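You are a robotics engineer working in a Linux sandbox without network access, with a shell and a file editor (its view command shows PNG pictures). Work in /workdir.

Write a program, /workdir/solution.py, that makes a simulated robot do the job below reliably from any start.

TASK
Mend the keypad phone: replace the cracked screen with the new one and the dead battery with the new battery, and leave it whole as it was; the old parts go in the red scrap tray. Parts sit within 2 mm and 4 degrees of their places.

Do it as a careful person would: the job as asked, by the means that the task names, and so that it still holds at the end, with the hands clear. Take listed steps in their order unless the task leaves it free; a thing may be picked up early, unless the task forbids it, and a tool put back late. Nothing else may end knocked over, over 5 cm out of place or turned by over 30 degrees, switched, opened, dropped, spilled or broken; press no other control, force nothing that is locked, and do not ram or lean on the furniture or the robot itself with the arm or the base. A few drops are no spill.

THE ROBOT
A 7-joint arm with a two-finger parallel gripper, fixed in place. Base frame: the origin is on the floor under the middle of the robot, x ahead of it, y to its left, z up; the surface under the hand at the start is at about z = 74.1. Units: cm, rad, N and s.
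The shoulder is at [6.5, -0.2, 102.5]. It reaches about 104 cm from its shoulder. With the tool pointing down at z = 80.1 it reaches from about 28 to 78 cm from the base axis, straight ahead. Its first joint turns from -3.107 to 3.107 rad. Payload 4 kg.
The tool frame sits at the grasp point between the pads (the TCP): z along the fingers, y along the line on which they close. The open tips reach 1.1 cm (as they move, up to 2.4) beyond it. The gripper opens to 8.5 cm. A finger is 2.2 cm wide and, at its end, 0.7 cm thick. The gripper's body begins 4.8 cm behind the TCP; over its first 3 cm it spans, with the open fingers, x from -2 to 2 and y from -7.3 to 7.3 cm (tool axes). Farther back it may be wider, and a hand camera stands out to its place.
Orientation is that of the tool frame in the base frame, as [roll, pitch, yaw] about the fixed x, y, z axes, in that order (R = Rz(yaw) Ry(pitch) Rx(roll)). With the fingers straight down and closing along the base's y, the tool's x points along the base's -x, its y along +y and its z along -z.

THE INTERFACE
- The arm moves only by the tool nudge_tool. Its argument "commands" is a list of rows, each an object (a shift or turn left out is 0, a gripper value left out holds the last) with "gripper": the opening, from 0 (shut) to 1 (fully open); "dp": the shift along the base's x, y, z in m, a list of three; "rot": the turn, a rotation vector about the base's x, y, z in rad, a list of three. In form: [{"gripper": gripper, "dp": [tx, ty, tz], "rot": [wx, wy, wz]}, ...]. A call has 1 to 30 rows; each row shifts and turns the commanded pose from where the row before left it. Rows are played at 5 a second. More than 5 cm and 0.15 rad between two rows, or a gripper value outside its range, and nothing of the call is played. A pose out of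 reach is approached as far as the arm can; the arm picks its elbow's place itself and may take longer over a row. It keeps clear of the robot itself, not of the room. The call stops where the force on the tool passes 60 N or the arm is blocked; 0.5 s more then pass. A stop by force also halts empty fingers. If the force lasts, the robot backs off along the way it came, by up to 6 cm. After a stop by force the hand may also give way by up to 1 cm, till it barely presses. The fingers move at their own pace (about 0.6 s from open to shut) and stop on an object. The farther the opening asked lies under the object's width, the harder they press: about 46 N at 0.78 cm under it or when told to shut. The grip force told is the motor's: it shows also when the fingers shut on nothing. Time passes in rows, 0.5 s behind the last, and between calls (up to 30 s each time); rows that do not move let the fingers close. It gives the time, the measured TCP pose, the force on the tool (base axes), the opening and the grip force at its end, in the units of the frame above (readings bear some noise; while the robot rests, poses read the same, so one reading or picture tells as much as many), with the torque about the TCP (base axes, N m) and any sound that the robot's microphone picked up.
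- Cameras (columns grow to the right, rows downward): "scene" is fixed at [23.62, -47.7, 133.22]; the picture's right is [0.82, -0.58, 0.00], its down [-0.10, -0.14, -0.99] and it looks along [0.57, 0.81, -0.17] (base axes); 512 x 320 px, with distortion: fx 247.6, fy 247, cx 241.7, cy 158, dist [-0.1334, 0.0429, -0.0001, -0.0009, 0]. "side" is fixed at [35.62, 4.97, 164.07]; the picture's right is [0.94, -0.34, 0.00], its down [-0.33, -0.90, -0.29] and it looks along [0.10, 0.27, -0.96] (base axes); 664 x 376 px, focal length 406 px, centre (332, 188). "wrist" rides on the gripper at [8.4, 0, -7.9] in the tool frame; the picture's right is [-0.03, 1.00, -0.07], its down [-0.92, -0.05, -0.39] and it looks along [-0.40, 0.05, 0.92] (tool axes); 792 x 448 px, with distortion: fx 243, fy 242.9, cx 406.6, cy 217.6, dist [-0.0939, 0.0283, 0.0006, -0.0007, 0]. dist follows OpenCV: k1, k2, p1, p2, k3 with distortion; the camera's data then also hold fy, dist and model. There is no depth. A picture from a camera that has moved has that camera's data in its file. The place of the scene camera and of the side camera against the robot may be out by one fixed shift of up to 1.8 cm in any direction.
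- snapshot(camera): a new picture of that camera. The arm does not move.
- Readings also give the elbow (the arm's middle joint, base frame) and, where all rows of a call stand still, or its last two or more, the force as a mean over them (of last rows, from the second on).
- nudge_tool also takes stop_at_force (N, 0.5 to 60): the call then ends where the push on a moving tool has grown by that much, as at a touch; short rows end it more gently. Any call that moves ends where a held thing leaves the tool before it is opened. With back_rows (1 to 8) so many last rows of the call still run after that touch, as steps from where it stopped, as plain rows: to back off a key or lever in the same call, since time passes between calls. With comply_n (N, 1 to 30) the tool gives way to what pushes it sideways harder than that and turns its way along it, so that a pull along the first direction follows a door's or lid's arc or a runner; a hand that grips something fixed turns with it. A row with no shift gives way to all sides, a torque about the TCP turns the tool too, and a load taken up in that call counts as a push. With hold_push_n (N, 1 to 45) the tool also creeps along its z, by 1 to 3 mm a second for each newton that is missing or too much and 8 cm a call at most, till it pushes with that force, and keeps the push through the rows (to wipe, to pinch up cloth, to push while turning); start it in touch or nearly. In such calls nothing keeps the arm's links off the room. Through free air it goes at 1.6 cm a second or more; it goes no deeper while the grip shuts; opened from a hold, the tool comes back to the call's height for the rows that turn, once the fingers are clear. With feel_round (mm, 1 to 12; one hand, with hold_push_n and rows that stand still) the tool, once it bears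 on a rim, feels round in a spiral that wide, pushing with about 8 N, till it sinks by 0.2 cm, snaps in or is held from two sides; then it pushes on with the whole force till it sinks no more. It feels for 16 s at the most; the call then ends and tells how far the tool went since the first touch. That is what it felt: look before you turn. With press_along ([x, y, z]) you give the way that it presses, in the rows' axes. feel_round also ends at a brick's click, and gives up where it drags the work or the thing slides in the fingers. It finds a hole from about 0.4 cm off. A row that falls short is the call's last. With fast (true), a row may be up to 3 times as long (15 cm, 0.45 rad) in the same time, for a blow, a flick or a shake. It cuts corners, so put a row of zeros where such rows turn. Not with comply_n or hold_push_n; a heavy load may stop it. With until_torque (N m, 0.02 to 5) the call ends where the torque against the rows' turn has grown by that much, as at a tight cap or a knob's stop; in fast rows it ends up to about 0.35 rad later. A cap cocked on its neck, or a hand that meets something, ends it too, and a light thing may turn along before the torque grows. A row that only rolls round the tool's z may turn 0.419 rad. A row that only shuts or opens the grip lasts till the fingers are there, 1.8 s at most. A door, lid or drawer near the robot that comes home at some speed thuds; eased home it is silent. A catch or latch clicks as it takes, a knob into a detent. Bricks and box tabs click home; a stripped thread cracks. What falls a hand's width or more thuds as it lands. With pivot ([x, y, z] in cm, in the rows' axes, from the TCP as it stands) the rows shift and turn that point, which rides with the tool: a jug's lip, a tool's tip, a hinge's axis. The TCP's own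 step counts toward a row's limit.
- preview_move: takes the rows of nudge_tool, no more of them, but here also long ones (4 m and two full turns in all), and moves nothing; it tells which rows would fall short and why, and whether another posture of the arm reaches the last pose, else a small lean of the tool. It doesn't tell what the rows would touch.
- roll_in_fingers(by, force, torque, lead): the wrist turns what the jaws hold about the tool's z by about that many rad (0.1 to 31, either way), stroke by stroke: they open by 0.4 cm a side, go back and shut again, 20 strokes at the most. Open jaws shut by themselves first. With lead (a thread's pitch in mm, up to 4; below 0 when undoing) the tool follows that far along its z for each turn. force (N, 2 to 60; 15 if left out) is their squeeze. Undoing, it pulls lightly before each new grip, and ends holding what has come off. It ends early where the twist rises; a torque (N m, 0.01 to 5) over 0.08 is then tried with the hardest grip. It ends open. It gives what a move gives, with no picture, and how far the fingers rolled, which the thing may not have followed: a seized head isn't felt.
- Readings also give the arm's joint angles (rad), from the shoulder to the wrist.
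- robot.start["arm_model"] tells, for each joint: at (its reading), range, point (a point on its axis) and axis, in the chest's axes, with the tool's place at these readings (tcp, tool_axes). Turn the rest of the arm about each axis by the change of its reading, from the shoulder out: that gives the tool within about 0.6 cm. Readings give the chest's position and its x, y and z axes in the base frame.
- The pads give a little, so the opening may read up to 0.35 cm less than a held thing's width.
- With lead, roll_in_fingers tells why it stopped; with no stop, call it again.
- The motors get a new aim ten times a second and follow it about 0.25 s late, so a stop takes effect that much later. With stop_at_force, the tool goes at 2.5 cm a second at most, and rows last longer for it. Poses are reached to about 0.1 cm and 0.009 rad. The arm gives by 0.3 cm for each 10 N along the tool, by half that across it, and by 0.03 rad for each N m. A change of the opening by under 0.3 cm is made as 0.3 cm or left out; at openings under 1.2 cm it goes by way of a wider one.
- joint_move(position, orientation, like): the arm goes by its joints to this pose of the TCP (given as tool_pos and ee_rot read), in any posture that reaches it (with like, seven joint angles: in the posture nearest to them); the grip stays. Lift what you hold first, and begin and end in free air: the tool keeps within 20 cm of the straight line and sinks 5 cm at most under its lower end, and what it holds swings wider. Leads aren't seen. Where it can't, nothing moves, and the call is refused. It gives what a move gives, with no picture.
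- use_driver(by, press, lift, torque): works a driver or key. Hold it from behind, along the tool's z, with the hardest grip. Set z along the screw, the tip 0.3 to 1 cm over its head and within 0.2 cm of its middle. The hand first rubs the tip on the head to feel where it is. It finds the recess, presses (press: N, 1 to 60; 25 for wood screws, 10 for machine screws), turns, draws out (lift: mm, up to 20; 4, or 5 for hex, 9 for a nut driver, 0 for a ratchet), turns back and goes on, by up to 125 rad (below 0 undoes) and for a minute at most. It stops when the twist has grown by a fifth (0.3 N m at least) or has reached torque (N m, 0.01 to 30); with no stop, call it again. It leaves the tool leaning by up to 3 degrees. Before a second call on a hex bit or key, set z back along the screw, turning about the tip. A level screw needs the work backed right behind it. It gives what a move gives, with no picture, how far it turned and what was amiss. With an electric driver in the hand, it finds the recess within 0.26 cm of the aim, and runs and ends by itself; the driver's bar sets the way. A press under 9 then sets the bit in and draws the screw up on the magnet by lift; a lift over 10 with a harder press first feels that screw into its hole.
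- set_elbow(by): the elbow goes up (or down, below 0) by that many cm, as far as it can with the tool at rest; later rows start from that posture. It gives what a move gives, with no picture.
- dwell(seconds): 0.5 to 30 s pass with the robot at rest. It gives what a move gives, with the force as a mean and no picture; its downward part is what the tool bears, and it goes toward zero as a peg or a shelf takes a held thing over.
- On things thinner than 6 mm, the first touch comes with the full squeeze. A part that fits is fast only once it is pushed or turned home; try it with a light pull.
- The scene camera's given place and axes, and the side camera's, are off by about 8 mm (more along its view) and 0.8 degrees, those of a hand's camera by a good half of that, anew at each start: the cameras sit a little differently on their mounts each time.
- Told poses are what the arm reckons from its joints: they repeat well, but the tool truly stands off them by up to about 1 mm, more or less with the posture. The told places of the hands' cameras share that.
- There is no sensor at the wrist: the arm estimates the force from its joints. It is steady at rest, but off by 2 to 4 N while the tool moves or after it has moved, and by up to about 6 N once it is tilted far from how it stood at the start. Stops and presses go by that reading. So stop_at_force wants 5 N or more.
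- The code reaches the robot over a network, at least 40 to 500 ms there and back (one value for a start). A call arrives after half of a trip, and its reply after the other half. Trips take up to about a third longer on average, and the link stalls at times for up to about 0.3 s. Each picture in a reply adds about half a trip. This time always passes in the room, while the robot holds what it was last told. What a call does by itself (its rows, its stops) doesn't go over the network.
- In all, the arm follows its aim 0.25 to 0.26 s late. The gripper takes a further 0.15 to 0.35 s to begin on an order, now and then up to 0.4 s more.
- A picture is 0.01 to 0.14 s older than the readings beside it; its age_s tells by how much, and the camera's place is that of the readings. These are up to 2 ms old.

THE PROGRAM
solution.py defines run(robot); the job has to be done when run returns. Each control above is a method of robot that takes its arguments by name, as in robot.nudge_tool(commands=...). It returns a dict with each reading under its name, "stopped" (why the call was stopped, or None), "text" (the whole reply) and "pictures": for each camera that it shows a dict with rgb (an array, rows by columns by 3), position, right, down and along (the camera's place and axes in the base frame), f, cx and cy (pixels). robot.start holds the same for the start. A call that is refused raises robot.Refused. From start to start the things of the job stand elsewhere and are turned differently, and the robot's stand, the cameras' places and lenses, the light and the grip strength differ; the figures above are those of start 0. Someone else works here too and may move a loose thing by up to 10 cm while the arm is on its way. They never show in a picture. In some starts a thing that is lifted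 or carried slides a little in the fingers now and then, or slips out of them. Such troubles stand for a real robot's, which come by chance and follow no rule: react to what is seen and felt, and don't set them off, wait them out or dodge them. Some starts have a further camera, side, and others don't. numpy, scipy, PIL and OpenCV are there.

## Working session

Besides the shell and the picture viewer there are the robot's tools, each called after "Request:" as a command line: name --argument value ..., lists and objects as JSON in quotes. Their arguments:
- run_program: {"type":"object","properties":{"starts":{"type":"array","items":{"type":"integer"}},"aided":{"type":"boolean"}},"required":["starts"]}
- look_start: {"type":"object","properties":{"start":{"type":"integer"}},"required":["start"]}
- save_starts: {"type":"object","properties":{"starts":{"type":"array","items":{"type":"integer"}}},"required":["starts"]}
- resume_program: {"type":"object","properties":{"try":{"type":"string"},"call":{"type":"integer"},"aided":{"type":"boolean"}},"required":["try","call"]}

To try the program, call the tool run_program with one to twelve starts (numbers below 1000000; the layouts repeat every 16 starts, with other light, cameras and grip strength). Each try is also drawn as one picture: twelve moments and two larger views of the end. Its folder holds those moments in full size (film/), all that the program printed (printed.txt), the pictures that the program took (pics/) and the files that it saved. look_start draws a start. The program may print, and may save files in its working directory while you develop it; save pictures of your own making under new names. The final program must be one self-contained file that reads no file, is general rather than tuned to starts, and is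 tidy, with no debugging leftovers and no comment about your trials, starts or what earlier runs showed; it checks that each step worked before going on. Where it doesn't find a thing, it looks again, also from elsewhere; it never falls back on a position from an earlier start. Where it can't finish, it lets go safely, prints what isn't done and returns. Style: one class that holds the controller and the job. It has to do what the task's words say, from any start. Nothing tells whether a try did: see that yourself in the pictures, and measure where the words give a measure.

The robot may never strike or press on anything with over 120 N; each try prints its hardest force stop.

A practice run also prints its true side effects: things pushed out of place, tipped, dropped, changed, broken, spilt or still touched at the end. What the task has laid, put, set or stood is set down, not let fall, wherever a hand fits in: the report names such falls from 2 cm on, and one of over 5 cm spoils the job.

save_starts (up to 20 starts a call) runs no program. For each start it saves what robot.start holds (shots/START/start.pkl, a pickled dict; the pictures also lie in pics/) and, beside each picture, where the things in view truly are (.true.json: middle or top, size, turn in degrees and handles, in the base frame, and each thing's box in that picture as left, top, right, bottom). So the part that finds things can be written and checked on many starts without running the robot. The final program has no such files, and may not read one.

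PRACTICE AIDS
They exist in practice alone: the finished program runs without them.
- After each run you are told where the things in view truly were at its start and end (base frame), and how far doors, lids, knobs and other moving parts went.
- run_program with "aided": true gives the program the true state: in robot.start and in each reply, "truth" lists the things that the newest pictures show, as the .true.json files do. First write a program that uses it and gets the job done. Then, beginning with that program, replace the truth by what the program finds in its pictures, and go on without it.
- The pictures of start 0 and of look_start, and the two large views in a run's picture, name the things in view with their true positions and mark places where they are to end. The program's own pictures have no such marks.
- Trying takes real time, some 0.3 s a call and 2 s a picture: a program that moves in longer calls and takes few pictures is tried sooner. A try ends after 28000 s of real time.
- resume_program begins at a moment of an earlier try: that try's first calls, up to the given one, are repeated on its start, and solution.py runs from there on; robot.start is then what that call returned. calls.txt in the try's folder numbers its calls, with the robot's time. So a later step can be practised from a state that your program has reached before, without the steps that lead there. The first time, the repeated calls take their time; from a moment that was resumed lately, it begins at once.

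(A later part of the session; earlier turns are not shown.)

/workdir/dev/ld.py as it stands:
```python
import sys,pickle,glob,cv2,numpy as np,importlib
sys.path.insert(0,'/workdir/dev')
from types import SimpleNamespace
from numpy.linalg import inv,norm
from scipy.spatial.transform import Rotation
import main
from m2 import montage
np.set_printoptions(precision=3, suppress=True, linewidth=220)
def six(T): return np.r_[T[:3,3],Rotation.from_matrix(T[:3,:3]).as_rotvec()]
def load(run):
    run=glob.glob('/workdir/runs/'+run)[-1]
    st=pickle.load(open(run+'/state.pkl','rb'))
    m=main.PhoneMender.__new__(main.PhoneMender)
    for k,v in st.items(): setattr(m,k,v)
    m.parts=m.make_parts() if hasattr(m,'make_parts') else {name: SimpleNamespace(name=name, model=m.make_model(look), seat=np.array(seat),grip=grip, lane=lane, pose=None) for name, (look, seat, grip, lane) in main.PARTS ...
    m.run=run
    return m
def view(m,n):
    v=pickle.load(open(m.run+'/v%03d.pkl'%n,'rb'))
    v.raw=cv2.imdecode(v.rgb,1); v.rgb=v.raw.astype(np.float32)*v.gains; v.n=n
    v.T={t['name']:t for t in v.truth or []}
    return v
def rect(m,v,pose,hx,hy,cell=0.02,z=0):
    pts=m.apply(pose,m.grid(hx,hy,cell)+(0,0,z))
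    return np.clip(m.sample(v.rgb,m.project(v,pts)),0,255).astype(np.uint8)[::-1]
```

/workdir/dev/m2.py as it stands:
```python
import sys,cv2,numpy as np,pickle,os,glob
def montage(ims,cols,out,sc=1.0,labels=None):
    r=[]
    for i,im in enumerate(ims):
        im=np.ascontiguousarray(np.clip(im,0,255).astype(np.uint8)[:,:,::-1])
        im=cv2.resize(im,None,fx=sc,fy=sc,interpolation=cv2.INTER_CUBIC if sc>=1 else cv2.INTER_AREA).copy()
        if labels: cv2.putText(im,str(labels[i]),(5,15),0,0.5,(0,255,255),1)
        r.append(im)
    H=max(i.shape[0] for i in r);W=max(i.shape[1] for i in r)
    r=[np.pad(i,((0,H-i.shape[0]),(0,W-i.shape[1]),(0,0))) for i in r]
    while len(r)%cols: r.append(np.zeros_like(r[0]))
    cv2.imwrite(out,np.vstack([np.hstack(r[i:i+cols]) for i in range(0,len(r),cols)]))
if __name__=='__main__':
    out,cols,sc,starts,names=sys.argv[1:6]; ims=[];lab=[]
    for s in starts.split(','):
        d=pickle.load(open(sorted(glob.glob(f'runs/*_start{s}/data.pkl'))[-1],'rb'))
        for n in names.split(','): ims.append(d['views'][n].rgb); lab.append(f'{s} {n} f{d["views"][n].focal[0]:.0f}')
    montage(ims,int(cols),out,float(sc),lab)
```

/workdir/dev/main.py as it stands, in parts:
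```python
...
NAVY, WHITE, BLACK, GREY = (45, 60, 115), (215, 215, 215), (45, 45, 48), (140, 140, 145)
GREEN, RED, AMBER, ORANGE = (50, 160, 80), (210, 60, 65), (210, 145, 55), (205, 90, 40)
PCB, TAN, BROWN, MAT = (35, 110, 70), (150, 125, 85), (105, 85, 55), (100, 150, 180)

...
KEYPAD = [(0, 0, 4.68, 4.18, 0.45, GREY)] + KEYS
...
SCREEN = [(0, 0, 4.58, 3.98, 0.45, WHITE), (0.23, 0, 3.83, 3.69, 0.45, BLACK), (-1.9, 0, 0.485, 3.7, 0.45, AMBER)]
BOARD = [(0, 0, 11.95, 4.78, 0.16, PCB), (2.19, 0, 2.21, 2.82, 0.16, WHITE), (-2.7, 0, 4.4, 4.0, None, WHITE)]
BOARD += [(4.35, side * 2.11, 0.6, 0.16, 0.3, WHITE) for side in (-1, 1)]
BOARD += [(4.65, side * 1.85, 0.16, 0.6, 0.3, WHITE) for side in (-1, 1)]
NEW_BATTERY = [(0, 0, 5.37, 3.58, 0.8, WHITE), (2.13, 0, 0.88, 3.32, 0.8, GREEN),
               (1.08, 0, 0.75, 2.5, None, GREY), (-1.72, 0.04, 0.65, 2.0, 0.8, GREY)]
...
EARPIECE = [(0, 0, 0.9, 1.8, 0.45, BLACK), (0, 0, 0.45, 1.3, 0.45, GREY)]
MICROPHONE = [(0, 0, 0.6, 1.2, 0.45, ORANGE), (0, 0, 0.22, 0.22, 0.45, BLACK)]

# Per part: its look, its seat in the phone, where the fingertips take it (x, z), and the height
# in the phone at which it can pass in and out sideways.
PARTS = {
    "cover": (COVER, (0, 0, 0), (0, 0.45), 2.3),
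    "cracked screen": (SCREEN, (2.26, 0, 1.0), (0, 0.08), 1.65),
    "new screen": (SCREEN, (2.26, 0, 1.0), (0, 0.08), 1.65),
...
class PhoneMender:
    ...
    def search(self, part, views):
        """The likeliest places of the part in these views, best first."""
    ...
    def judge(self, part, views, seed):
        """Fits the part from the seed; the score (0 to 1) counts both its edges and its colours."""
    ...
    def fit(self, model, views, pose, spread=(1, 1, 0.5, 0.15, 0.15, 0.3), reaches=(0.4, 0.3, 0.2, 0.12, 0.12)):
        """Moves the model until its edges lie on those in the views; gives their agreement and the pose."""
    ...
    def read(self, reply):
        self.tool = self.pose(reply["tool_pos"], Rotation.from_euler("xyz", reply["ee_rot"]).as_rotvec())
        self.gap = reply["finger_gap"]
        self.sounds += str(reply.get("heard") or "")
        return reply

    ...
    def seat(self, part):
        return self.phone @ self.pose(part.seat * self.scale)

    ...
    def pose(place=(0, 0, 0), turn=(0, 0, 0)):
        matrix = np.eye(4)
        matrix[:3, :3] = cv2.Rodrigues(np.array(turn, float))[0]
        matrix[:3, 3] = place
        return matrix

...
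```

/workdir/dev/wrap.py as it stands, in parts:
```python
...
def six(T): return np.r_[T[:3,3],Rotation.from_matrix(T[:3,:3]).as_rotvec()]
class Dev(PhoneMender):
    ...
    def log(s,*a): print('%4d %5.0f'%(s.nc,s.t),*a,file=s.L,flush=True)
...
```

View /workdir/tmp/a.png

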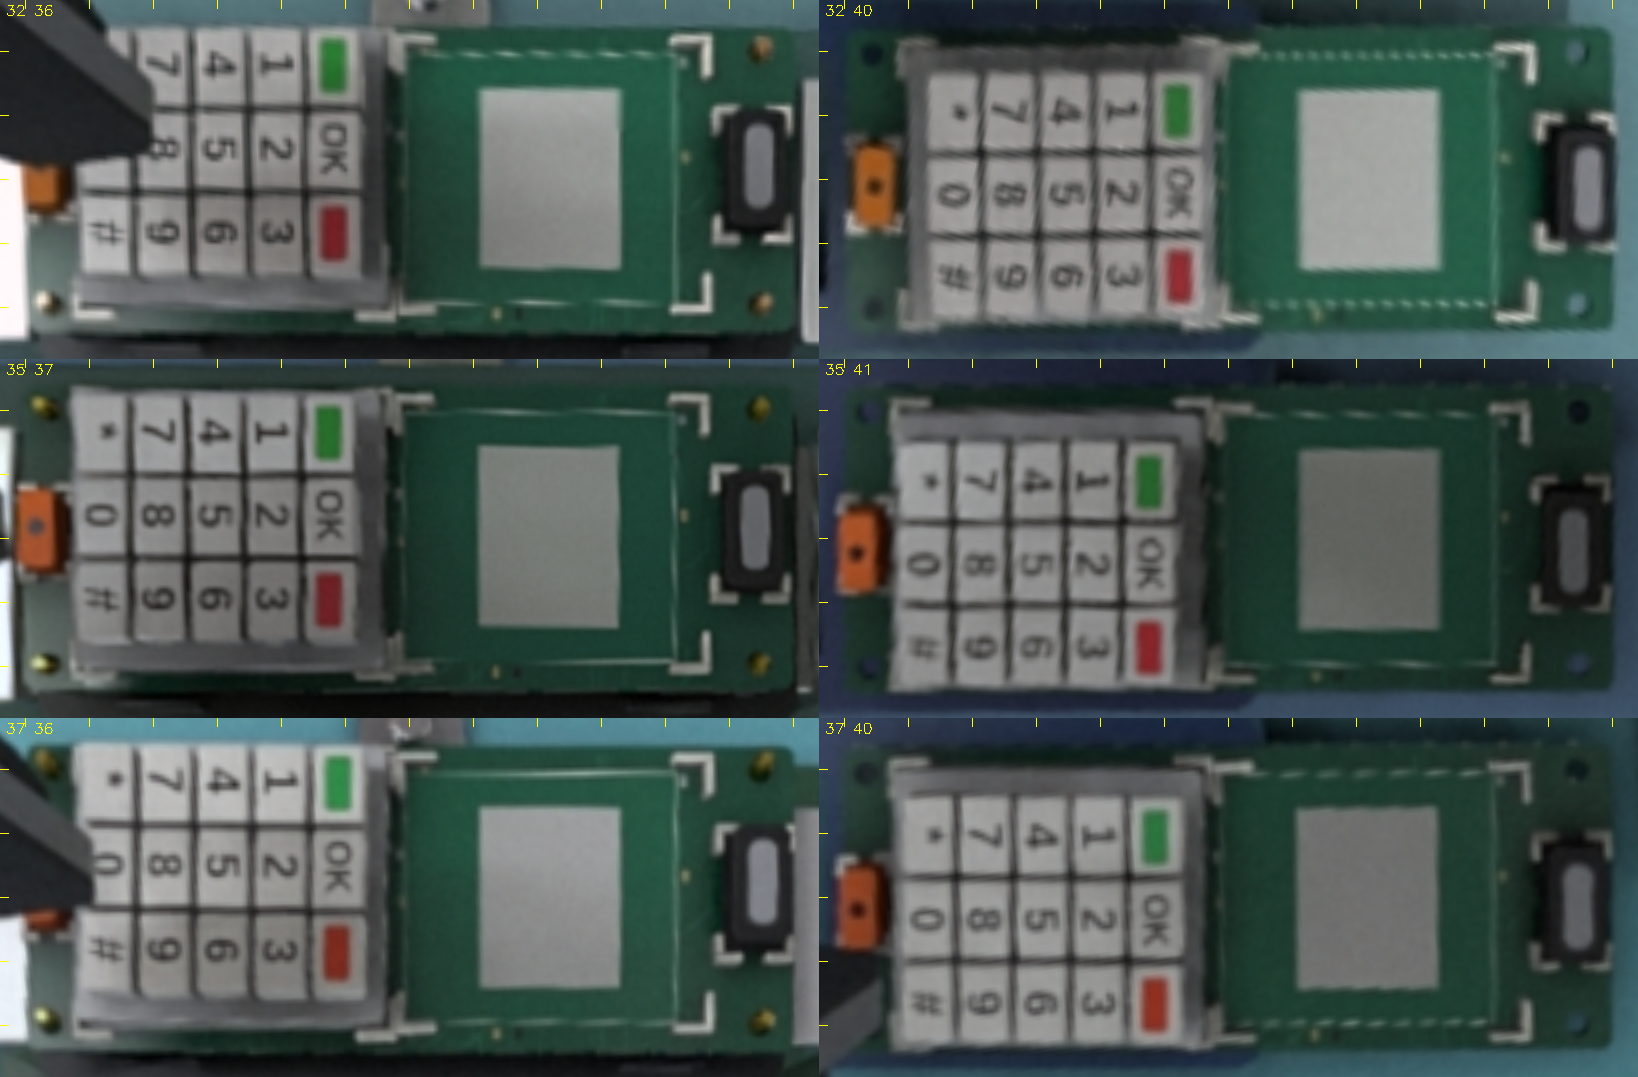

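```bash
cd /workdir && python - <<'EOF'
p='dev/main.py'; s=open(p).read()
a=s.index('BOARD = [(0, 0, 11.95'); b=s.index('NEW_BATTERY = ')
s=s[:a]+s[b:]
s=s.replace('''MICROPHONE = [(0, 0, 0.6, 1.2, 0.45, ORANGE), (0, 0, 0.22, 0.22, 0.45, BLACK)]
''','''MICROPHONE = [(0, 0, 0.6, 1.2, 0.45, ORANGE), (0, 0, 0.22, 0.22, 0.45, BLACK)]
BOARD = [(0, 0, 11.95, 4.78, 0.16, PCB), (2.19, 0, 2.21, 2.82, 0.16, SILVER)]
BOARD += [(4.35, side * 2.11, 0.6, 0.16, 0.3, WHITE) for side in (-1, 1)]
BOARD += [(4.65, side * 1.85, 0.16, 0.6, 0.3, WHITE) for side in (-1, 1)]
BOARD += [(x + seat, y, length, width, z + 0.16, colour) for look, seat in ((KEYPAD, -2.7), (EARPIECE, 5.33))
          for x, y, length, width, z, colour in look]
''')
s=s.replace('''PCB, TAN, BROWN, MAT = (35, 110, 70), (150, 125, 85), (105, 85, 55), (100, 150, 180)''','''PCB, TAN, BROWN, SILVER, MAT = (40, 95, 70), (150, 125, 85), (105, 85, 55), (180, 180, 180), (100, 150, 180)''')
open(p,'w').write(s)
EOF
cat > dev/a.py <<'EOF'
from ld import *
import re
for run in ('012_start32','012_start35','012_start37'):
    m=load(run)
    for l in open(m.run+'/log.txt'):
        g=re.search(r'inspect (board) True views \[(.*?)\].*?(seat|out) \[(.*?)\]',l)
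        if not g: continue
        part=m.parts[g[1]]; vs=[view(m,int(n)) for n in g[2].split(',')]; x=np.array(g[4].split(),float)
        seed=m.seat(part)@m.pose(x[:3],x[3:])
        s0,p0=m.fit(part.model,vs,seed)
        sc,p=m.judge(part,vs,seed)
        t=[v.T[k] for v in vs for k in v.T if k=={'cover':'front cover','board':'main board'}.get(part.name,part.name)]
        print(run[-2:],'%-15s'%part.name,'%.2f %.2f'%(s0,sc),'tilt %.3f -> %.3f'%(np.arccos(p0[2,2].clip(-1,1)),np.arccos(p[2,2].clip(-1,1))),t[0]['tilt'] if t else None,six(inv(seed)@p)[:3], six(inv(m.seat(part))@p) if g[3]=='seat' else 'h %.2f'%(p[2,3]-m.mat_z-1.73*m.scale))
EOF
cd dev && time python a.py; cd .. ; cat dev/main.py dev/wrap.py > solution.py; nproc
```

```text
32 board           0.85 0.85 tilt 0.007 -> 0.000 0 [0.008 0.008 0.001] [ 0.005  0.034 -0.025  0.     0.    -0.001]
32 board           0.86 0.86 tilt 0.012 -> 0.000 0 [0.027 0.049 0.245] h 0.05
32 board           0.86 0.86 tilt 0.009 -> 0.000 0 [0.016 0.044 0.241] h 0.01
32 board           0.84 0.84 tilt 0.009 -> 0.000 0 [-0.018  0.022  0.009] [-0.05   0.03   0.005  0.     0.    -0.009]
35 board           0.79 0.79 tilt 0.008 -> 0.000 0 [ 0.004 -0.017  0.055] [ 0.004  0.022 -0.042  0.     0.     0.002]
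35 board           0.83 0.83 tilt 0.006 -> 0.000 0 [ 0.006 -0.009  0.025] h 0.01
35 board           0.82 0.82 tilt 0.004 -> 0.000 0 [ 0.002 -0.01   0.026] h -0.01
35 board           0.78 0.77 tilt 0.007 -> 0.000 0 [-0.008  0.012 -0.   ] [ 0.037 -0.026 -0.018  0.     0.     0.002]
37 board           0.85 0.84 tilt 0.007 -> 0.000 0 [-0.007  0.016 -0.004] [-0.003 -0.037 -0.046  0.     0.    -0.004]
37 board           0.87 0.87 tilt 0.003 -> 0.000 0 [-0.007 -0.005  0.019] h -0.04
37 board           0.85 0.85 tilt 0.001 -> 0.000 0 [-0.011 -0.006  0.023] h -0.06
37 board           0.86 0.85 tilt 0.004 -> 0.000 0 [0.006 0.007 0.005] [ 0.042 -0.019 -0.032  0.     0.    -0.004]
2
real	0m3.043s
user	0m3.145s
sys	0m0.075s
```

Request:
run_program --starts '[49,50,51,52,53,54,55,56,57,58,59,60]' --aided true

```text
start 49: the program ran to its end; ended at 684 s after 556 calls; force stops 0; side effects: none; picture: runs/013_start49/film.png
truly, at the start (base frame, cm): new battery middle [61.7, 34.1, 75.1], turned -27.0 degrees; new screen middle [55.0, 37.4, 75.0], turned -25.0 degrees; keypad middle [51.6, 47.4, 79.0], turned -49.0 degrees; front cover middle [53.6, 49.2, 78.4], turned -49.0 degrees; cracked screen middle [55.3, 50.6, 78.8], turned -49.0 degrees; scrap tray top [38.7, 58.0, 74.5], turned -78.0 degrees
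truly, at the end (base frame, cm): new battery middle [53.1, 48.6, 77.9], turned -49.0 degrees; new screen middle [55.2, 50.7, 78.8], turned -49.0 degrees; keypad middle [51.6, 47.4, 79.0], turned -48.0 degrees; front cover middle [53.6, 49.2, 78.4], turned -49.0 degrees; cracked screen middle [39.3, 55.4, 74.8], turned 12.0 degrees; dead battery middle [38.2, 61.1, 74.9], turned 12.0 degrees; scrap tray top [38.7, 58.0, 74.5], turned -78.0 degrees; spares rest middle [59.1, 30.4, 74.7], turned -52.0 degrees; red scrap tray middle [38.7, 58.0, 75.4], turned -78.0 degrees; parts rest middle [51.7, 71.3, 74.6], turned -24.0 degrees; leaflet middle [76.1, 70.5, 86.7], turned -55.0 degrees
The phone is mended and the old parts are in the scrap tray.
cpu 26 picks 9 slid board [-0.12 -0.04  0.02]|slid board [-0.16 -0.06  0.02]|pick failed new screen

start 50: the program ran to its end; ended at 627 s after 589 calls; force stops 0; side effects: none; picture: runs/013_start50/film.png
truly, at the start (base frame, cm): new battery middle [65.1, 41.0, 74.1], turned -55.0 degrees; new screen middle [61.0, 47.1, 74.8], turned -56.0 degrees; keypad middle [42.3, 51.3, 78.7], turned -44.0 degrees; front cover middle [44.3, 53.4, 78.1], turned -44.0 degrees; cracked screen middle [46.0, 55.1, 78.4], turned -44.0 degrees; scrap tray top [16.1, 66.2, 74.1], turned -34.0 degrees; red scrap tray middle [16.1, 66.2, 75.0], turned -34.0 degrees
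truly, at the end (base frame, cm): new battery middle [43.8, 52.8, 77.5], turned -44.0 degrees; new screen middle [45.9, 55.1, 78.4], turned -44.0 degrees; keypad middle [42.3, 51.3, 78.7], turned -44.0 degrees; front cover middle [44.3, 53.4, 78.1], turned -44.0 degrees; cracked screen middle [13.4, 68.1, 74.4], turned -34.0 degrees; dead battery middle [18.8, 64.6, 74.5], turned -34.0 degrees; scrap tray top [16.1, 66.2, 74.1], turned -34.0 degrees; spares rest middle [58.8, 46.9, 74.2], turned -101.0 degrees; parts rest middle [33.6, 73.1, 74.2], turned -26.0 degrees; leaflet middle [58.8, 79.1, 86.4], turned -50.0 degrees; red scrap tray middle [16.1, 66.2, 75.0], turned -34.0 degrees
The phone is mended and the old parts are in the scrap tray.
cpu 31 picks 9 pick failed new battery|slid new screen [ 0.12  0.18 -0.01]|pecks new screen 9

start 51: the program ran to its end; ended at 323 s after 314 calls; force stops 0; side effects: none; picture: runs/013_start51/film.png
truly, at the start (base frame, cm): new battery middle [74.6, 19.9, 74.5], turned -57.0 degrees; new screen middle [70.3, 26.6, 73.3], turned -58.0 degrees; keypad middle [50.2, 41.2, 77.9], turned -54.0 degrees; front cover middle [52.2, 42.7, 77.3], turned -54.0 degrees; cracked screen middle [53.9, 44.0, 77.7], turned -54.0 degrees; scrap tray top [27.9, 60.9, 73.5], turned -51.0 degrees; spares rest middle [68.6, 18.9, 73.7], turned -12.0 degrees
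truly, at the end (base frame, cm): new battery middle [74.6, 19.9, 74.5], turned -57.0 degrees; new screen middle [70.3, 26.6, 73.3], turned -58.0 degrees; main board middle [64.4, 35.6, 74.9], turned -54.0 degrees; keypad middle [62.4, 34.1, 75.3], turned -53.0 degrees; earpiece middle [68.5, 38.6, 75.1], turned -53.0 degrees; microphone middle [60.2, 32.5, 75.1], turned -54.0 degrees; front cover middle [60.0, 32.3, 73.9], turned -54.0 degrees; cracked screen middle [29.6, 58.7, 73.7], turned -51.0 degrees; dead battery middle [28.0, 62.6, 73.9], turned -59.0 degrees; scrap tray top [27.7, 61.1, 73.5], turned -51.0 degrees; red scrap tray middle [27.7, 61.1, 74.4], turned -51.0 degrees; parts rest middle [51.5, 61.9, 73.7], turned -62.0 degrees
Stopped: the dead battery is not to be found. Not done: scrap the dead battery, fit the new battery, refit the board, check the microphone, check the earpiece, check the keypad, fit the new screen, close the cover.
cpu 27 picks 4 slid cover [-0.1   0.05  0.04]|stop@248 stopped in row 13: the held thing left the tool; t|carry failed dead battery|miss dead battery|miss dead battery|miss dead battery|miss dead battery|miss dead battery

start 52: the program ran to its end; ended at 605 s after 521 calls; force stops 0; side effects: none; picture: runs/013_start52/film.png
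truly, at the start (base frame, cm): new battery middle [62.1, 7.0, 75.4], turned -56.0 degrees; new screen middle [57.9, 13.2, 76.1], turned -58.0 degrees; keypad middle [45.9, 28.4, 79.7], turned -56.0 degrees; front cover middle [48.0, 29.8, 79.2], turned -56.0 degrees; cracked screen middle [49.8, 31.0, 79.5], turned -56.0 degrees; scrap tray top [25.6, 45.4, 75.4], turned -71.0 degrees; red scrap tray middle [25.6, 45.4, 76.1], turned -71.0 degrees; parts rest middle [41.2, 48.5, 77.0], turned -82.0 degrees
truly, at the end (base frame, cm): new battery middle [47.4, 29.5, 78.7], turned -56.0 degrees; new screen middle [49.8, 31.1, 79.5], turned -56.0 degrees; keypad middle [46.0, 28.4, 79.7], turned -56.0 degrees; front cover middle [48.0, 29.8, 79.2], turned -56.0 degrees; cracked screen middle [26.5, 42.7, 75.6], turned 19.0 degrees; dead battery middle [24.6, 48.1, 75.7], turned 19.0 degrees; scrap tray top [25.6, 45.4, 75.4], turned -71.0 degrees; parts rest middle [41.2, 48.5, 77.0], turned -82.0 degrees; spares rest middle [60.5, 14.4, 75.5], turned -110.0 degrees; red scrap tray middle [25.6, 45.4, 76.1], turned -71.0 degrees; leaflet middle [75.6, 41.3, 87.7], turned -57.0 degrees
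The phone is mended and the old parts are in the scrap tray.
cpu 28 picks 8 slid new battery [-0.15 -0.11  0.01]

start 53: the program ran to its end; ended at 542 s after 519 calls; force stops 0; side effects: none; picture: runs/013_start53/film.png
truly, at the start (base frame, cm): new battery middle [62.2, 20.6, 75.3], turned -35.0 degrees; new screen middle [55.8, 25.0, 74.3], turned -34.0 degrees; keypad middle [42.7, 39.7, 79.0], turned -45.0 degrees; front cover middle [44.8, 41.7, 78.4], turned -45.0 degrees; cracked screen middle [46.5, 43.4, 78.8], turned -45.0 degrees; scrap tray top [27.9, 54.6, 74.5], turned -61.0 degrees; spares rest middle [62.6, 25.0, 74.6], turned -60.0 degrees
truly, at the end (base frame, cm): new battery middle [44.2, 41.2, 77.9], turned -45.0 degrees; new screen middle [46.6, 43.4, 78.8], turned -45.0 degrees; keypad middle [42.8, 39.7, 79.0], turned -45.0 degrees; front cover middle [44.8, 41.7, 78.4], turned -45.0 degrees; cracked screen middle [29.5, 51.9, 74.7], turned -61.0 degrees; dead battery middle [26.7, 57.3, 74.9], turned -61.0 degrees; scrap tray top [27.9, 54.6, 74.5], turned -61.0 degrees; red scrap tray middle [27.9, 54.6, 75.4], turned -61.0 degrees; spares rest middle [62.6, 25.0, 74.6], turned -60.0 degrees; leaflet middle [59.0, 62.5, 86.9], turned -49.0 degrees; parts rest middle [36.5, 63.8, 74.6], turned -43.0 degrees
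The phone is mended and the old parts are in the scrap tray.
cpu 39 picks 8 slid board [-0.18 -0.01  0.01]

start 54: the program ran to its end; ended at 527 s after 489 calls; force stops 0; side effects: none; picture: runs/013_start54/film.png
truly, at the start (base frame, cm): new battery middle [57.6, 13.3, 75.3], turned -86.0 degrees; new screen middle [56.9, 21.3, 76.1], turned -86.0 degrees; keypad middle [45.9, 41.3, 79.7], turned -48.0 degrees; front cover middle [47.9, 43.1, 79.2], turned -48.0 degrees; cracked screen middle [49.5, 44.6, 79.5], turned -48.0 degrees; scrap tray top [32.5, 51.7, 75.3], turned -25.0 degrees
truly, at the end (base frame, cm): new battery middle [47.3, 42.6, 78.7], turned -48.0 degrees; new screen middle [29.7, 52.9, 75.5], turned -25.0 degrees; main board middle [47.9, 43.1, 79.3], turned -48.0 degrees; keypad middle [45.9, 41.3, 79.7], turned -48.0 degrees; earpiece middle [51.8, 46.6, 79.5], turned -49.0 degrees; microphone middle [43.8, 39.5, 79.5], turned -48.0 degrees; front cover middle [56.5, 33.4, 75.8], turned -48.0 degrees; cracked screen middle [36.3, 51.7, 75.5], turned -87.0 degrees; dead battery middle [35.2, 50.4, 76.1], turned -25.0 degrees; scrap tray top [32.5, 51.6, 75.3], turned -25.0 degrees; spares rest middle [59.2, 18.9, 75.4], turned -34.0 degrees; leaflet middle [71.8, 57.5, 88.0], turned -35.0 degrees; red scrap tray middle [32.5, 51.6, 76.2], turned -25.0 degrees
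Stopped: the new screen is not to be found. Not done: fit the new screen, close the cover.
cpu 47 picks 7 stop@137 stopped in row 5: the held thing left the tool; th|carry failed cracked screen|miss cracked screen|slid dead battery [ 0.12  0.19 -0.03]|slid board [-0.14 -0.12 -0.04]

start 55: the program ran to its end; ended at 36 s after 18 calls; force stops 0; side effects: none; picture: runs/013_start55/film.png
truly, at the start (base frame, cm): new battery middle [64.5, 14.7, 73.6], turned -60.0 degrees; new screen middle [60.7, 21.5, 73.4], turned -60.0 degrees; keypad middle [51.5, 39.4, 78.0], turned -48.0 degrees; front cover middle [53.4, 41.2, 77.5], turned -48.0 degrees; cracked screen middle [55.0, 42.7, 77.8], turned -48.0 degrees; scrap tray top [33.5, 60.7, 73.6], turned -47.0 degrees; spares rest middle [57.4, 15.0, 73.7], turned -46.0 degrees
truly, at the end (base frame, cm): new battery middle [64.5, 14.7, 73.6], turned -60.0 degrees; new screen middle [60.7, 21.5, 73.4], turned -60.0 degrees; keypad middle [51.5, 39.4, 78.0], turned -48.0 degrees; front cover middle [53.4, 41.2, 77.5], turned -48.0 degrees; cracked screen middle [55.0, 42.7, 77.8], turned -48.0 degrees; scrap tray top [33.5, 60.7, 73.6], turned -47.0 degrees; spares rest middle [57.4, 15.0, 73.7], turned -46.0 degrees
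Stopped: the phone is not to be seen. Not done: find the phone, take the cover off, scrap the cracked screen, lift the board out, scrap the dead battery, fit the new battery, refit the board, check the microphone, check the earpiece, check the keypad, fit the new screen, close the cover.
cpu 3 picks 0

start 56: the program ran to its end; ended at 746 s after 588 calls; force stops 0; side effects: none; picture: runs/013_start56/film.png
truly, at the start (base frame, cm): new battery middle [47.0, 22.5, 74.4], turned -22.0 degrees; new screen middle [39.6, 25.4, 75.2], turned -22.0 degrees; keypad middle [36.9, 37.8, 78.9], turned -45.0 degrees; front cover middle [38.9, 39.8, 78.3], turned -45.0 degrees; cracked screen middle [40.6, 41.4, 78.7], turned -45.0 degrees; scrap tray top [13.6, 55.8, 74.4], turned -31.0 degrees; red scrap tray middle [13.6, 55.8, 75.2], turned -31.0 degrees; parts rest middle [33.7, 56.7, 74.4], turned -64.0 degrees; spares rest middle [44.2, 29.5, 74.5], turned 29.0 degrees; leaflet middle [59.2, 59.6, 87.3], turned -37.0 degrees
truly, at the end (base frame, cm): new battery middle [38.3, 39.2, 77.8], turned -45.0 degrees; new screen middle [40.5, 41.5, 78.7], turned -45.0 degrees; keypad middle [36.9, 37.7, 78.9], turned -45.0 degrees; front cover middle [38.9, 39.8, 78.3], turned -45.0 degrees; cracked screen middle [10.7, 57.1, 74.6], turned -32.0 degrees; dead battery middle [16.1, 54.3, 74.8], turned -32.0 degrees; scrap tray top [13.6, 55.7, 74.4], turned -31.0 degrees; spares rest middle [44.2, 29.5, 74.5], turned 29.0 degrees; parts rest middle [33.7, 56.7, 74.4], turned -64.0 degrees; leaflet middle [59.2, 59.6, 87.3], turned -37.0 degrees; red scrap tray middle [13.6, 55.7, 75.2], turned -31.0 degrees
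The phone is mended and the old parts are in the scrap tray.
cpu 44 picks 9 slid cracked screen [0.45 0.39 0.05]|slid board [-0.36 -0.21  0.04]|pecks board 2|press_cover|stop@576 stopped in row 5: the held thing left the tool; th

start 57: the program ran to its end; ended at 553 s after 540 calls; force stops 0; side effects: none; picture: runs/013_start57/film.png
truly, at the start (base frame, cm): new battery middle [58.3, 21.0, 74.9], turned -34.0 degrees; new screen middle [50.4, 27.2, 75.1], turned -16.0 degrees; keypad middle [45.2, 36.4, 78.7], turned -43.0 degrees; front cover middle [47.0, 38.3, 78.1], turned -43.0 degrees; cracked screen middle [48.6, 40.0, 78.5], turned -43.0 degrees; scrap tray top [31.9, 47.9, 74.3], turned -66.0 degrees; spares rest middle [52.9, 26.5, 74.4], turned -20.0 degrees; red scrap tray middle [31.9, 47.9, 75.1], turned -66.0 degrees; leaflet middle [60.7, 59.6, 87.1], turned -44.0 degrees
truly, at the end (base frame, cm): new battery middle [46.5, 37.8, 77.7], turned -43.0 degrees; new screen middle [48.5, 40.0, 78.5], turned -43.0 degrees; keypad middle [45.1, 36.4, 78.7], turned -43.0 degrees; front cover middle [47.0, 38.3, 78.1], turned -43.0 degrees; cracked screen middle [33.1, 45.4, 74.5], turned -66.0 degrees; dead battery middle [30.7, 50.8, 74.7], turned -66.0 degrees; scrap tray top [31.9, 47.9, 74.3], turned -66.0 degrees; spares rest middle [52.8, 26.6, 74.4], turned -20.0 degrees; red scrap tray middle [31.9, 47.9, 75.1], turned -66.0 degrees; parts rest middle [39.9, 58.6, 74.4], turned -43.0 degrees; leaflet middle [60.7, 59.6, 87.1], turned -44.0 degrees
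The phone is mended and the old parts are in the scrap tray.
cpu 40 picks 8 slid board [-0.14 -0.03  0.01]|slid board [-0.16 -0.04  0.03]|pecks board 3

start 58: the program ran to its end; ended at 70 s after 48 calls; force stops 0; side effects: none; picture: runs/013_start58/film.png
truly, at the start (base frame, cm): new battery middle [72.8, 9.9, 75.6], turned -71.0 degrees; new screen middle [70.1, 17.5, 74.4], turned -71.0 degrees; keypad middle [64.4, 27.6, 79.1], turned -58.0 degrees; front cover middle [66.8, 29.2, 78.5], turned -58.0 degrees; cracked screen middle [68.9, 30.5, 78.9], turned -58.0 degrees; scrap tray top [51.9, 42.7, 74.5], turned -24.0 degrees
truly, at the end (base frame, cm): new battery middle [72.8, 9.9, 75.6], turned -71.0 degrees; new screen middle [70.1, 17.5, 74.4], turned -71.0 degrees; keypad middle [64.4, 27.6, 79.1], turned -58.0 degrees; front cover middle [66.8, 29.2, 78.5], turned -58.0 degrees; cracked screen middle [68.9, 30.5, 78.9], turned -58.0 degrees; scrap tray top [51.9, 42.7, 74.5], turned -24.0 degrees; spares rest middle [73.3, 10.1, 74.6], turned -108.0 degrees; leaflet middle [96.0, 35.3, 86.9], turned -64.0 degrees
Stopped: there is no free place on the mat. Not done: take the cover off, scrap the cracked screen, lift the board out, scrap the dead battery, fit the new battery, refit the board, check the microphone, check the earpiece, check the keypad, fit the new screen, close the cover.
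cpu 3 picks 0

start 59: the program ran to its end; ended at 36 s after 20 calls; force stops 0; side effects: none; picture: runs/013_start59/film.png
truly, at the start (base frame, cm): new battery middle [59.7, 48.1, 75.4], turned -55.0 degrees; new screen middle [55.0, 54.4, 75.4], turned -54.0 degrees; keypad middle [38.0, 46.6, 78.9], turned -32.0 degrees; front cover middle [39.4, 48.8, 78.4], turned -32.0 degrees; cracked screen middle [40.6, 50.6, 78.7], turned -32.0 degrees; scrap tray top [19.0, 49.5, 74.5], turned -52.0 degrees; red scrap tray middle [19.0, 49.5, 75.3], turned -52.0 degrees
truly, at the end (base frame, cm): new battery middle [59.7, 48.1, 75.4], turned -55.0 degrees; new screen middle [55.0, 54.4, 75.4], turned -54.0 degrees; keypad middle [38.0, 46.6, 78.9], turned -32.0 degrees; front cover middle [39.4, 48.8, 78.4], turned -32.0 degrees; cracked screen middle [40.6, 50.6, 78.7], turned -32.0 degrees; scrap tray top [19.0, 49.5, 74.5], turned -52.0 degrees; spares rest middle [56.1, 51.4, 74.6], turned -69.0 degrees; leaflet middle [47.7, 80.9, 86.8], turned -35.0 degrees; red scrap tray middle [19.0, 49.5, 75.3], turned -52.0 degrees; parts rest middle [27.0, 73.1, 74.7], turned -63.0 degrees
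and self.calibrate(model, view, pose):
                           ~~~~~~~~~~~~~~^^^^^^^^^^^^^^^^^^^
  File "solution.py", line 918, in calibrate
    r=super().calibrate(*a); s.log('calibrate',r,'scale %.3f'%s.scale,six(s.camera_fix),six(s.phone),'f',a[1].focal[0],s.truth.get('front cover'))
                                                                                        ~~~^^^^^^^^^
  File "solution.py", line 897, in six
    def six(T): return np.r_[T[:3,3],Rotation.from_matrix(T[:3,:3]).as_rotvec()]
                             ~^^^^^^
TypeError: 'NoneType' object is not subscriptable

cpu 3 picks 0 stop@6 reach|stop@15 reach

start 60: the program ran to its end; ended at 780 s after 767 calls; force stops 0; side effects: none; picture: runs/013_start60/film.png
truly, at the start (base frame, cm): new battery middle [63.9, 46.6, 74.7], turned -52.0 degrees; new screen middle [59.0, 52.9, 74.5], turned -52.0 degrees; keypad middle [41.9, 49.5, 78.1], turned -31.0 degrees; front cover middle [43.3, 51.9, 77.5], turned -31.0 degrees; cracked screen middle [44.5, 53.9, 77.9], turned -31.0 degrees; scrap tray top [17.6, 59.6, 73.6], turned -31.0 degrees; red scrap tray middle [17.6, 59.6, 74.5], turned -31.0 degrees; parts rest middle [29.5, 67.9, 73.8], turned -30.0 degrees; spares rest middle [61.5, 49.8, 73.8], turned -52.0 degrees
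truly, at the end (base frame, cm): new battery middle [42.9, 51.3, 77.0], turned -31.0 degrees; new screen middle [44.5, 54.0, 77.9], turned -31.0 degrees; keypad middle [41.9, 49.5, 78.1], turned -31.0 degrees; front cover middle [43.3, 51.9, 77.6], turned -31.0 degrees; cracked screen middle [20.0, 58.2, 73.9], turned -31.0 degrees; dead battery middle [15.3, 61.0, 74.1], turned -31.0 degrees; scrap tray top [17.6, 59.6, 73.6], turned -31.0 degrees; spares rest middle [61.5, 49.8, 73.8], turned -52.0 degrees; parts rest middle [29.5, 67.9, 73.8], turned -30.0 degrees; leaflet middle [62.6, 70.9, 86.8], turned -37.0 degrees; red scrap tray middle [17.6, 59.6, 74.5], turned -31.0 degrees
Stopped: the cover doesn't snap shut. Not done: close the cover.
cpu 47 picks 12 press_cover|stop@521 stopped in row 7: the held thing left the tool; th|press_cover|stop@588 stopped in row 7: the held thing left the tool; th|press_cover|stop@644 stopped in row 7: the held thing left the tool; th|press_cover|stop@701 stopped in row 6: the held thing left the tool; th|press_cover|stop@766 stopped in row 6: the held thing left the tool; th
```

```bash
cd /workdir; ls runs | tail -13; tail -22 runs/013_start51/log.txt | cut -c1-230; echo; grep -n -B6 -A10 "stop@137" runs/013_start54/log.txt | cut -c1-230
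```

```text
012_start37
013_start49
013_start50
013_start51
013_start52
013_start53
013_start54
013_start55
013_start56
013_start57
013_start58
013_start59
013_start60
 190   184 pick board True view 40 gap-w -0.03 ff 30.9 lag -0.02 [-0.1, -1.1, 0.1] [0.784, 1.052, 0.103, 0.953, -0.096, 1.141, -0.056]
 192   185 gripped board view 41
 197   190 held board view 42 first 0.84 [-0.088 -0.003 -0.073  0.     0.006 -0.   ] best 0.84 [-0.088 -0.003 -0.073  0.     0.006 -0.   ] gap-w -0.03
 205   198 set_down board [ 0.044  0.012 -0.001 -0.004  0.002  0.   ] [0.5, -1.3, 0.2]
 219   212 inspect board True views [43, 44, 45] first 0.86 best 0.86 out [  5.551 -12.99   -2.528   0.      0.     -0.001] h 1.68 moved [-0.039  0.008  0.005] true [ 0.051  0.028 -0.101]
 228   219 inspect dead battery True views [46, 47, 48] first 0.96 best 0.96 seat [-0.025 -0.004 -0.04   0.     0.    -0.002] h 3.37 moved [-0.025 -0.004 -0.04 ] true [ 0.056  0.022 -0.107]
 231   222 grasp dead battery [ 0.   -0.    2.56 -0.    0.    0.  ] goal [-8.934 32.487 -3.009  0.     0.     0.038]
 243   234 pick dead battery True view 50 gap-w -0.04 ff 31.9 lag 0.04 [-0.3, -0.3, 0.9] [0.785, 0.984, 0.087, 1.114, -0.084, 1.049, -0.061]
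 245   235 gripped dead battery view 51
 248   241 EVENT stop@248 stopped in row 13: the held thing left the tool; t
 248   241 [0.3, -0.1, -0.5] [26.91, 62.69, 80.11] [1.293, 1.066, 0.124, 0.888, -0.113, 1.19, -0.518] 2.49
 248   241 EVENT carry failed dead battery
 262   256 inspect dead battery False views [52, 53, 54] first 0.30 best 0.46
 262   256 EVENT miss dead battery
 283   286 inspect dead battery False views [59, 60, 61] first 0.35 best 0.45
 283   286 EVENT miss dead battery
 292   293 inspect dead battery False views [62, 63, 64] first 0.33 best 0.43
 292   293 EVENT miss dead battery
 304   303 inspect dead battery False views [62, 63, 64] first 0.34 best 0.43
 304   303 EVENT miss dead battery
 313   320 inspect dead battery False views [69, 70, 71] first 0.32 best 0.44
 313   320 EVENT miss dead battery

9-  82    91 set_down cover [-0.001 -0.02  -0.048 -0.006 -0.003 -0.001] [-1.8, 0.5, 4.9]
10-  96   104 inspect cover True views [16, 17, 18] first 0.83 best 0.83 out [ -0.023 -13.01   -3.425   0.      0.     -0.001] h -0.01 moved [-0.022  0.01   0.04 ] true [-0.105  0.031 -0.151]
11- 105   112 inspect cracked screen True views [19, 20, 21] first 0.96 best 0.96 seat [-0.029 -0.012  0.006  0.     0.     0.001] h 4.41 moved [-0.029 -0.012  0.006] true [-0.072 -0.037 -0.065]
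12- 120   127 grasp cracked screen [0.    0.    2.377 0.    0.    0.   ] goal [-6.846 19.34  -3.017  0.     0.     0.405]
13- 132   142 pick cracked screen True view 27 gap-w -0.00 ff 59.7 lag -0.02 [-1.0, 0.8, 1.9] [0.906, 0.955, 0.243, 1.105, -0.22, 1.105, 0.068]
14- 134   143 gripped cracked screen view 28
15: 137   147 EVENT stop@137 stopped in row 5: the held thing left the tool; th
16- 137   147 [0.5, 1.6, 1.6] [37.0, 51.69, 82.25] [1.131, 0.897, 0.209, 1.201, -0.187, 1.056, 0.03] 2.96
17- 137   147 EVENT carry failed cracked screen
18- 151   160 inspect cracked screen False views [29, 30, 31] first 0.09 best 0.17
19- 151   160 EVENT miss cracked screen
20- 172   186 inspect cracked screen True views [36, 37, 38] first 0.97 best 0.97 out [-10.084 -22.275  -3.414   0.      0.     -0.657] h 0.99 moved [0.034 0.247 0.581] true [ 20.696 -30.396   0.515]
21- 178   192 grasp cracked screen [0.    0.    2.377 0.    0.    0.   ] goal [-6.8   19.37  -3.017  0.     0.     0.397]
22- 190   206 pick cracked screen True view 41 gap-w -0.04 ff 59.4 lag -0.04 [-1.3, 1.5, 1.1] [0.623, 0.88, 0.412, 1.459, -0.414, 0.892, -0.005]
23- 192   207 gripped cracked screen view 42
24- 196   216 held cracked screen view 43 first 0.97 [ 0.057  0.016  0.117 -0.    -0.007 -0.   ] best 0.97 [ 0.057  0.016  0.117 -0.    -0.007 -0.   ] gap-w -0.04
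25- 202   223 set_down cracked screen [-0.008  0.079  0.028  0.004 -0.002  0.001] [-2.1, 2.5, 7.8]
```

```bash
cd /workdir && grep -A32 "insert new screen" runs/013_start60/log.txt | cut -c1-230; echo; tail -14 runs/013_start56/log.txt | cut -c1-230
```

```text
 446   470 insert new screen [1.073, 0.988, 0.288, 1.094, -0.298, 0.995, 0.264]
 459   481 inspect new screen True views [98, 99, 100] first 0.95 best 0.95 seat [ 0.007 -0.012  0.004  0.     0.     0.003] h 4.47 moved [-0.    -0.011 -0.014] true [ 0.051  0.038 -0.068]
 468   487 inspect cover True views [101, 102, 103] first 0.76 best 0.76 out [ -8.094 -13.248  -3.411   0.      0.      0.014] h 0.02 moved [-0.039 -0.226  0.023] true [ 0.023 -0.03  -0.057]
 468   487 grasp cover [ 0.     0.     2.412 -0.     0.     0.   ] goal [ 0.  0.  0.  0.  0. -0.]
 481   502 pick cover True view 104 gap-w -0.02 ff 19.3 lag -0.05 [2.6, -0.7, 1.8] [0.836, 0.969, 0.257, 1.309, -0.274, 0.899, 0.527]
 483   503 gripped cover view 105
 488   511 held cover view 106 first 0.81 [-0.029 -0.004  0.051 -0.     0.027  0.   ] best 0.81 [-0.029 -0.004  0.051 -0.     0.027  0.   ] gap-w -0.02
 495   519   peck [-0.003 -0.016  0.109  0.004 -0.002  0.002] [0.3, -1.3, 6.1]
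 499   522 insert cover [1.059, 1.031, 0.278, 1.026, -0.271, 1.114, 0.237]
 502   526 EVENT press_cover
 513   536 touch_cover dz 0.115 [0.6, -1.0, 7.0]
 521   544 EVENT stop@521 stopped in row 7: the held thing left the tool; th
 521   544 [1.8, 0.7, 0.4] [43.81, 52.78, 81.86] [1.066, 1.019, 0.298, 0.956, -0.271, 1.196, 0.225] 3.84
 532   552 inspect cover True views [107, 108, 109] first 0.84 best 0.84 seat [-0.001  0.014  0.105  0.     0.    -0.002] h 3.53 moved [-0.011  0.025  0.006] true [ 0.018  0.034 -0.04 ]
 532   552 grasp cover [ 0.    -0.     2.412 -0.     0.    -0.   ] goal [ 0.  0.  0.  0.  0. -0.]
 545   566 pick cover True view 110 gap-w -0.02 ff 21.7 lag -0.00 [1.9, -0.6, 0.4] [1.129, 1.047, 0.449, 1.031, -0.429, 1.147, 0.319]
 547   566 gripped cover view 111
 551   570 held cover view 112 first 0.82 [-0.089  0.022  0.055 -0.     0.02   0.   ] best 0.82 [-0.089  0.022  0.055  0.     0.02   0.   ] gap-w -0.02
 558   578   peck [ 0.06   0.011  0.105  0.001 -0.004 -0.002] [1.8, -1.0, 5.3]
 562   581 insert cover [1.134, 1.045, 0.454, 1.042, -0.435, 1.133, 0.325]
 565   585 EVENT press_cover
 579   597 touch_cover dz 0.125 [2.3, -1.0, 5.0]
 588   608 EVENT stop@588 stopped in row 7: the held thing left the tool; th
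 588   608 [0.1, -2.3, -0.8] [43.98, 52.86, 81.79] [1.126, 1.047, 0.468, 0.939, -0.422, 1.237, 0.302] 3.8
 599   616 inspect cover True views [113, 114, 115] first 0.84 best 0.84 seat [-0.048 -0.042  0.106  0.     0.     0.002] h 3.53 moved [-0.121 -0.048  0.032] true [ 0.042 -0.036 -0.039]
 599   616 grasp cover [ 0.     0.     2.412  0.     0.    -0.   ] goal [ 0.  0.  0.  0.  0. -0.]
 607   626 pick cover True view 116 gap-w -0.02 ff 19.6 lag -0.01 [0.8, -0.1, -0.6] [1.124, 1.045, 0.429, 1.033, -0.407, 1.14, 0.311]
 609   627 gripped cover view 117
 613   631 held cover view 118 first 0.83 [-0.054 -0.033  0.068 -0.     0.019  0.   ] best 0.83 [-0.052 -0.033  0.069 -0.     0.019  0.   ] gap-w -0.02
 616   636   peck [ 0.041 -0.01   0.066 -0.001  0.    -0.   ] [0.6, -1.3, 4.5]
 620   639 insert cover [1.127, 1.049, 0.442, 1.03, -0.421, 1.143, 0.318]
 623   643 EVENT press_cover
 636   654 touch_cover dz 0.145 [-1.0, -0.1, 4.8]

 514   654 inspect new screen True views [104, 105, 106] first 0.97 best 0.97 seat [-0.067  0.056  0.021  0.     0.    -0.002] h 4.51 moved [-0.087  0.015  0.071] true [ 0.049 -0.057 -0.057]
 523   664 inspect cover True views [107, 108, 109] first 0.75 best 0.75 out [  2.021 -22.948  -3.422   0.      0.      0.602] h 0.01 moved [0.001 0.024 0.007] true [ 0.048  0.009 -0.081]
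 523   664 grasp cover [ 0.    -0.     2.381  0.    -0.     0.   ] goal [ 0.  0.  0.  0.  0. -0.]
 536   682 pick cover True view 110 gap-w -0.02 ff 38.4 lag 0.02 [1.5, -0.1, 0.4] [0.412, 0.911, -0.077, 1.398, 0.075, 0.836, 0.873]
 538   683 gripped cover view 111
 543   692 held cover view 112 first 0.87 [-0.031  0.034 -0.035  0.     0.01   0.   ] best 0.87 [-0.031  0.034 -0.035  0.     0.01   0.   ] gap-w -0.02
 550   702   peck [-0.014 -0.001  0.138  0.004 -0.003  0.004] [1.0, -1.9, 5.8]
 554   706 insert cover [0.927, 0.764, 0.087, 1.585, -0.087, 0.791, -0.019]
 557   711 EVENT press_cover
 571   726 touch_cover dz 0.120 [1.3, -1.9, 7.2]
 575   730 heard snap [-1.2, -1.8, 15.2]
 576   732 EVENT stop@576 stopped in row 5: the held thing left the tool; th
 576   732 [0.0, -0.3, 0.0] [39.66, 40.58, 82.3] [0.929, 0.74, 0.087, 1.532, -0.077, 0.864, -0.038] 3.75
 587   742 inspect cover True views [113, 114, 115] first 0.83 best 0.83 seat [-0.    -0.    -0.017  0.     0.     0.   ] h 3.42 moved [-0.048  0.001 -0.134] true [ 0.036 -0.04  -0.076]
```

```bash
cd /workdir && sed -n 495,523p runs/013_start60/calls.txt | cut -c1-260; for s in 49 50 51 52 53 54 56 57 60; do echo $s $(grep -h "pick cover\|heard" runs/013_start$s/log.txt | sed 's/.*\(ff [0-9.]*\).*/\1/' | tr '\n' ' '); done
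```

```text
495 518.7 s nudge_tool
496 519.5 s nudge_tool
497 520.3 s nudge_tool
498 521.1 s nudge_tool
499 521.9 s nudge_tool
500 523.6 s nudge_tool
501 525.2 s nudge_tool
502 526.4 s nudge_tool
503 527.2 s nudge_tool
504 528.5 s nudge_tool
505 529.3 s nudge_tool
506 530.1 s nudge_tool
507 530.9 s nudge_tool
508 531.7 s nudge_tool
509 532.5 s nudge_tool
510 533.3 s nudge_tool
511 534.0 s nudge_tool
512 534.8 s nudge_tool
513 535.6 s nudge_tool
514 536.4 s nudge_tool
515 537.2 s nudge_tool
516 538.0 s nudge_tool
517 539.4 s nudge_tool
518 540.7 s nudge_tool
519 541.5 s nudge_tool
520 542.3 s nudge_tool
521 544.0 s nudge_tool
522 544.7 s nudge_tool
523 546.5 s nudge_tool
49 ff 49.0 71 94 heard pop [0.5, -0.4, -1.2] ff 49.0 541 667 heard snap [-3.7, -4.3, 10.7]
50 ff 55.6 71 82 heard pop [1.8, -0.9, 0.6] ff 55.7 574 611 heard snap [-6.1, -2.7, 13.9]
51 ff 31.1 72 77 heard pop [0.5, 0.2, -0.4]
52 ff 23.8 73 88 heard pop [-0.2, 0.8, -1.9] ff 23.8 506 588 heard snap [-5.6, -3.7, 17.0]
53 ff 22.7 72 81 heard pop [0.0, 1.9, -2.9] ff 22.8 504 526 heard snap [-0.4, -0.7, 1.6]
54 ff 59.4 72 80 heard pop [-1.1, 2.3, -0.5]
56 ff 39.3 72 99 heard pop [0.5, -2.2, -0.4] ff 38.4 575 730 heard snap [-1.2, -1.8, 15.2]
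57 ff 34.0 72 82 heard pop [2.1, 1.0, -4.2] ff 34.0 525 540 heard snap [-0.6, -1.1, 5.6]
60 ff 21.9 72 83 heard pop [0.4, -0.5, -0.2] ff 19.3 ff 21.7 ff 19.6 ff 19.0 ff 18.3
```

```bash
cd /workdir/dev && cat > a.py <<'EOF'
from ld import *
ims=[];lab=[]
for run,ns in (('013_start51',(51,52,54)),('013_start54',(28,29,31)),('013_start60',(107,109))):
    m=load(run)
    for n in ns: ims.append(view(m,n).raw); lab.append(run[-2:]+' %d'%n)
montage(ims,2,'/workdir/tmp/a.png',0.9,lab)
EOF
python a.py
```

```text
(no output)
```

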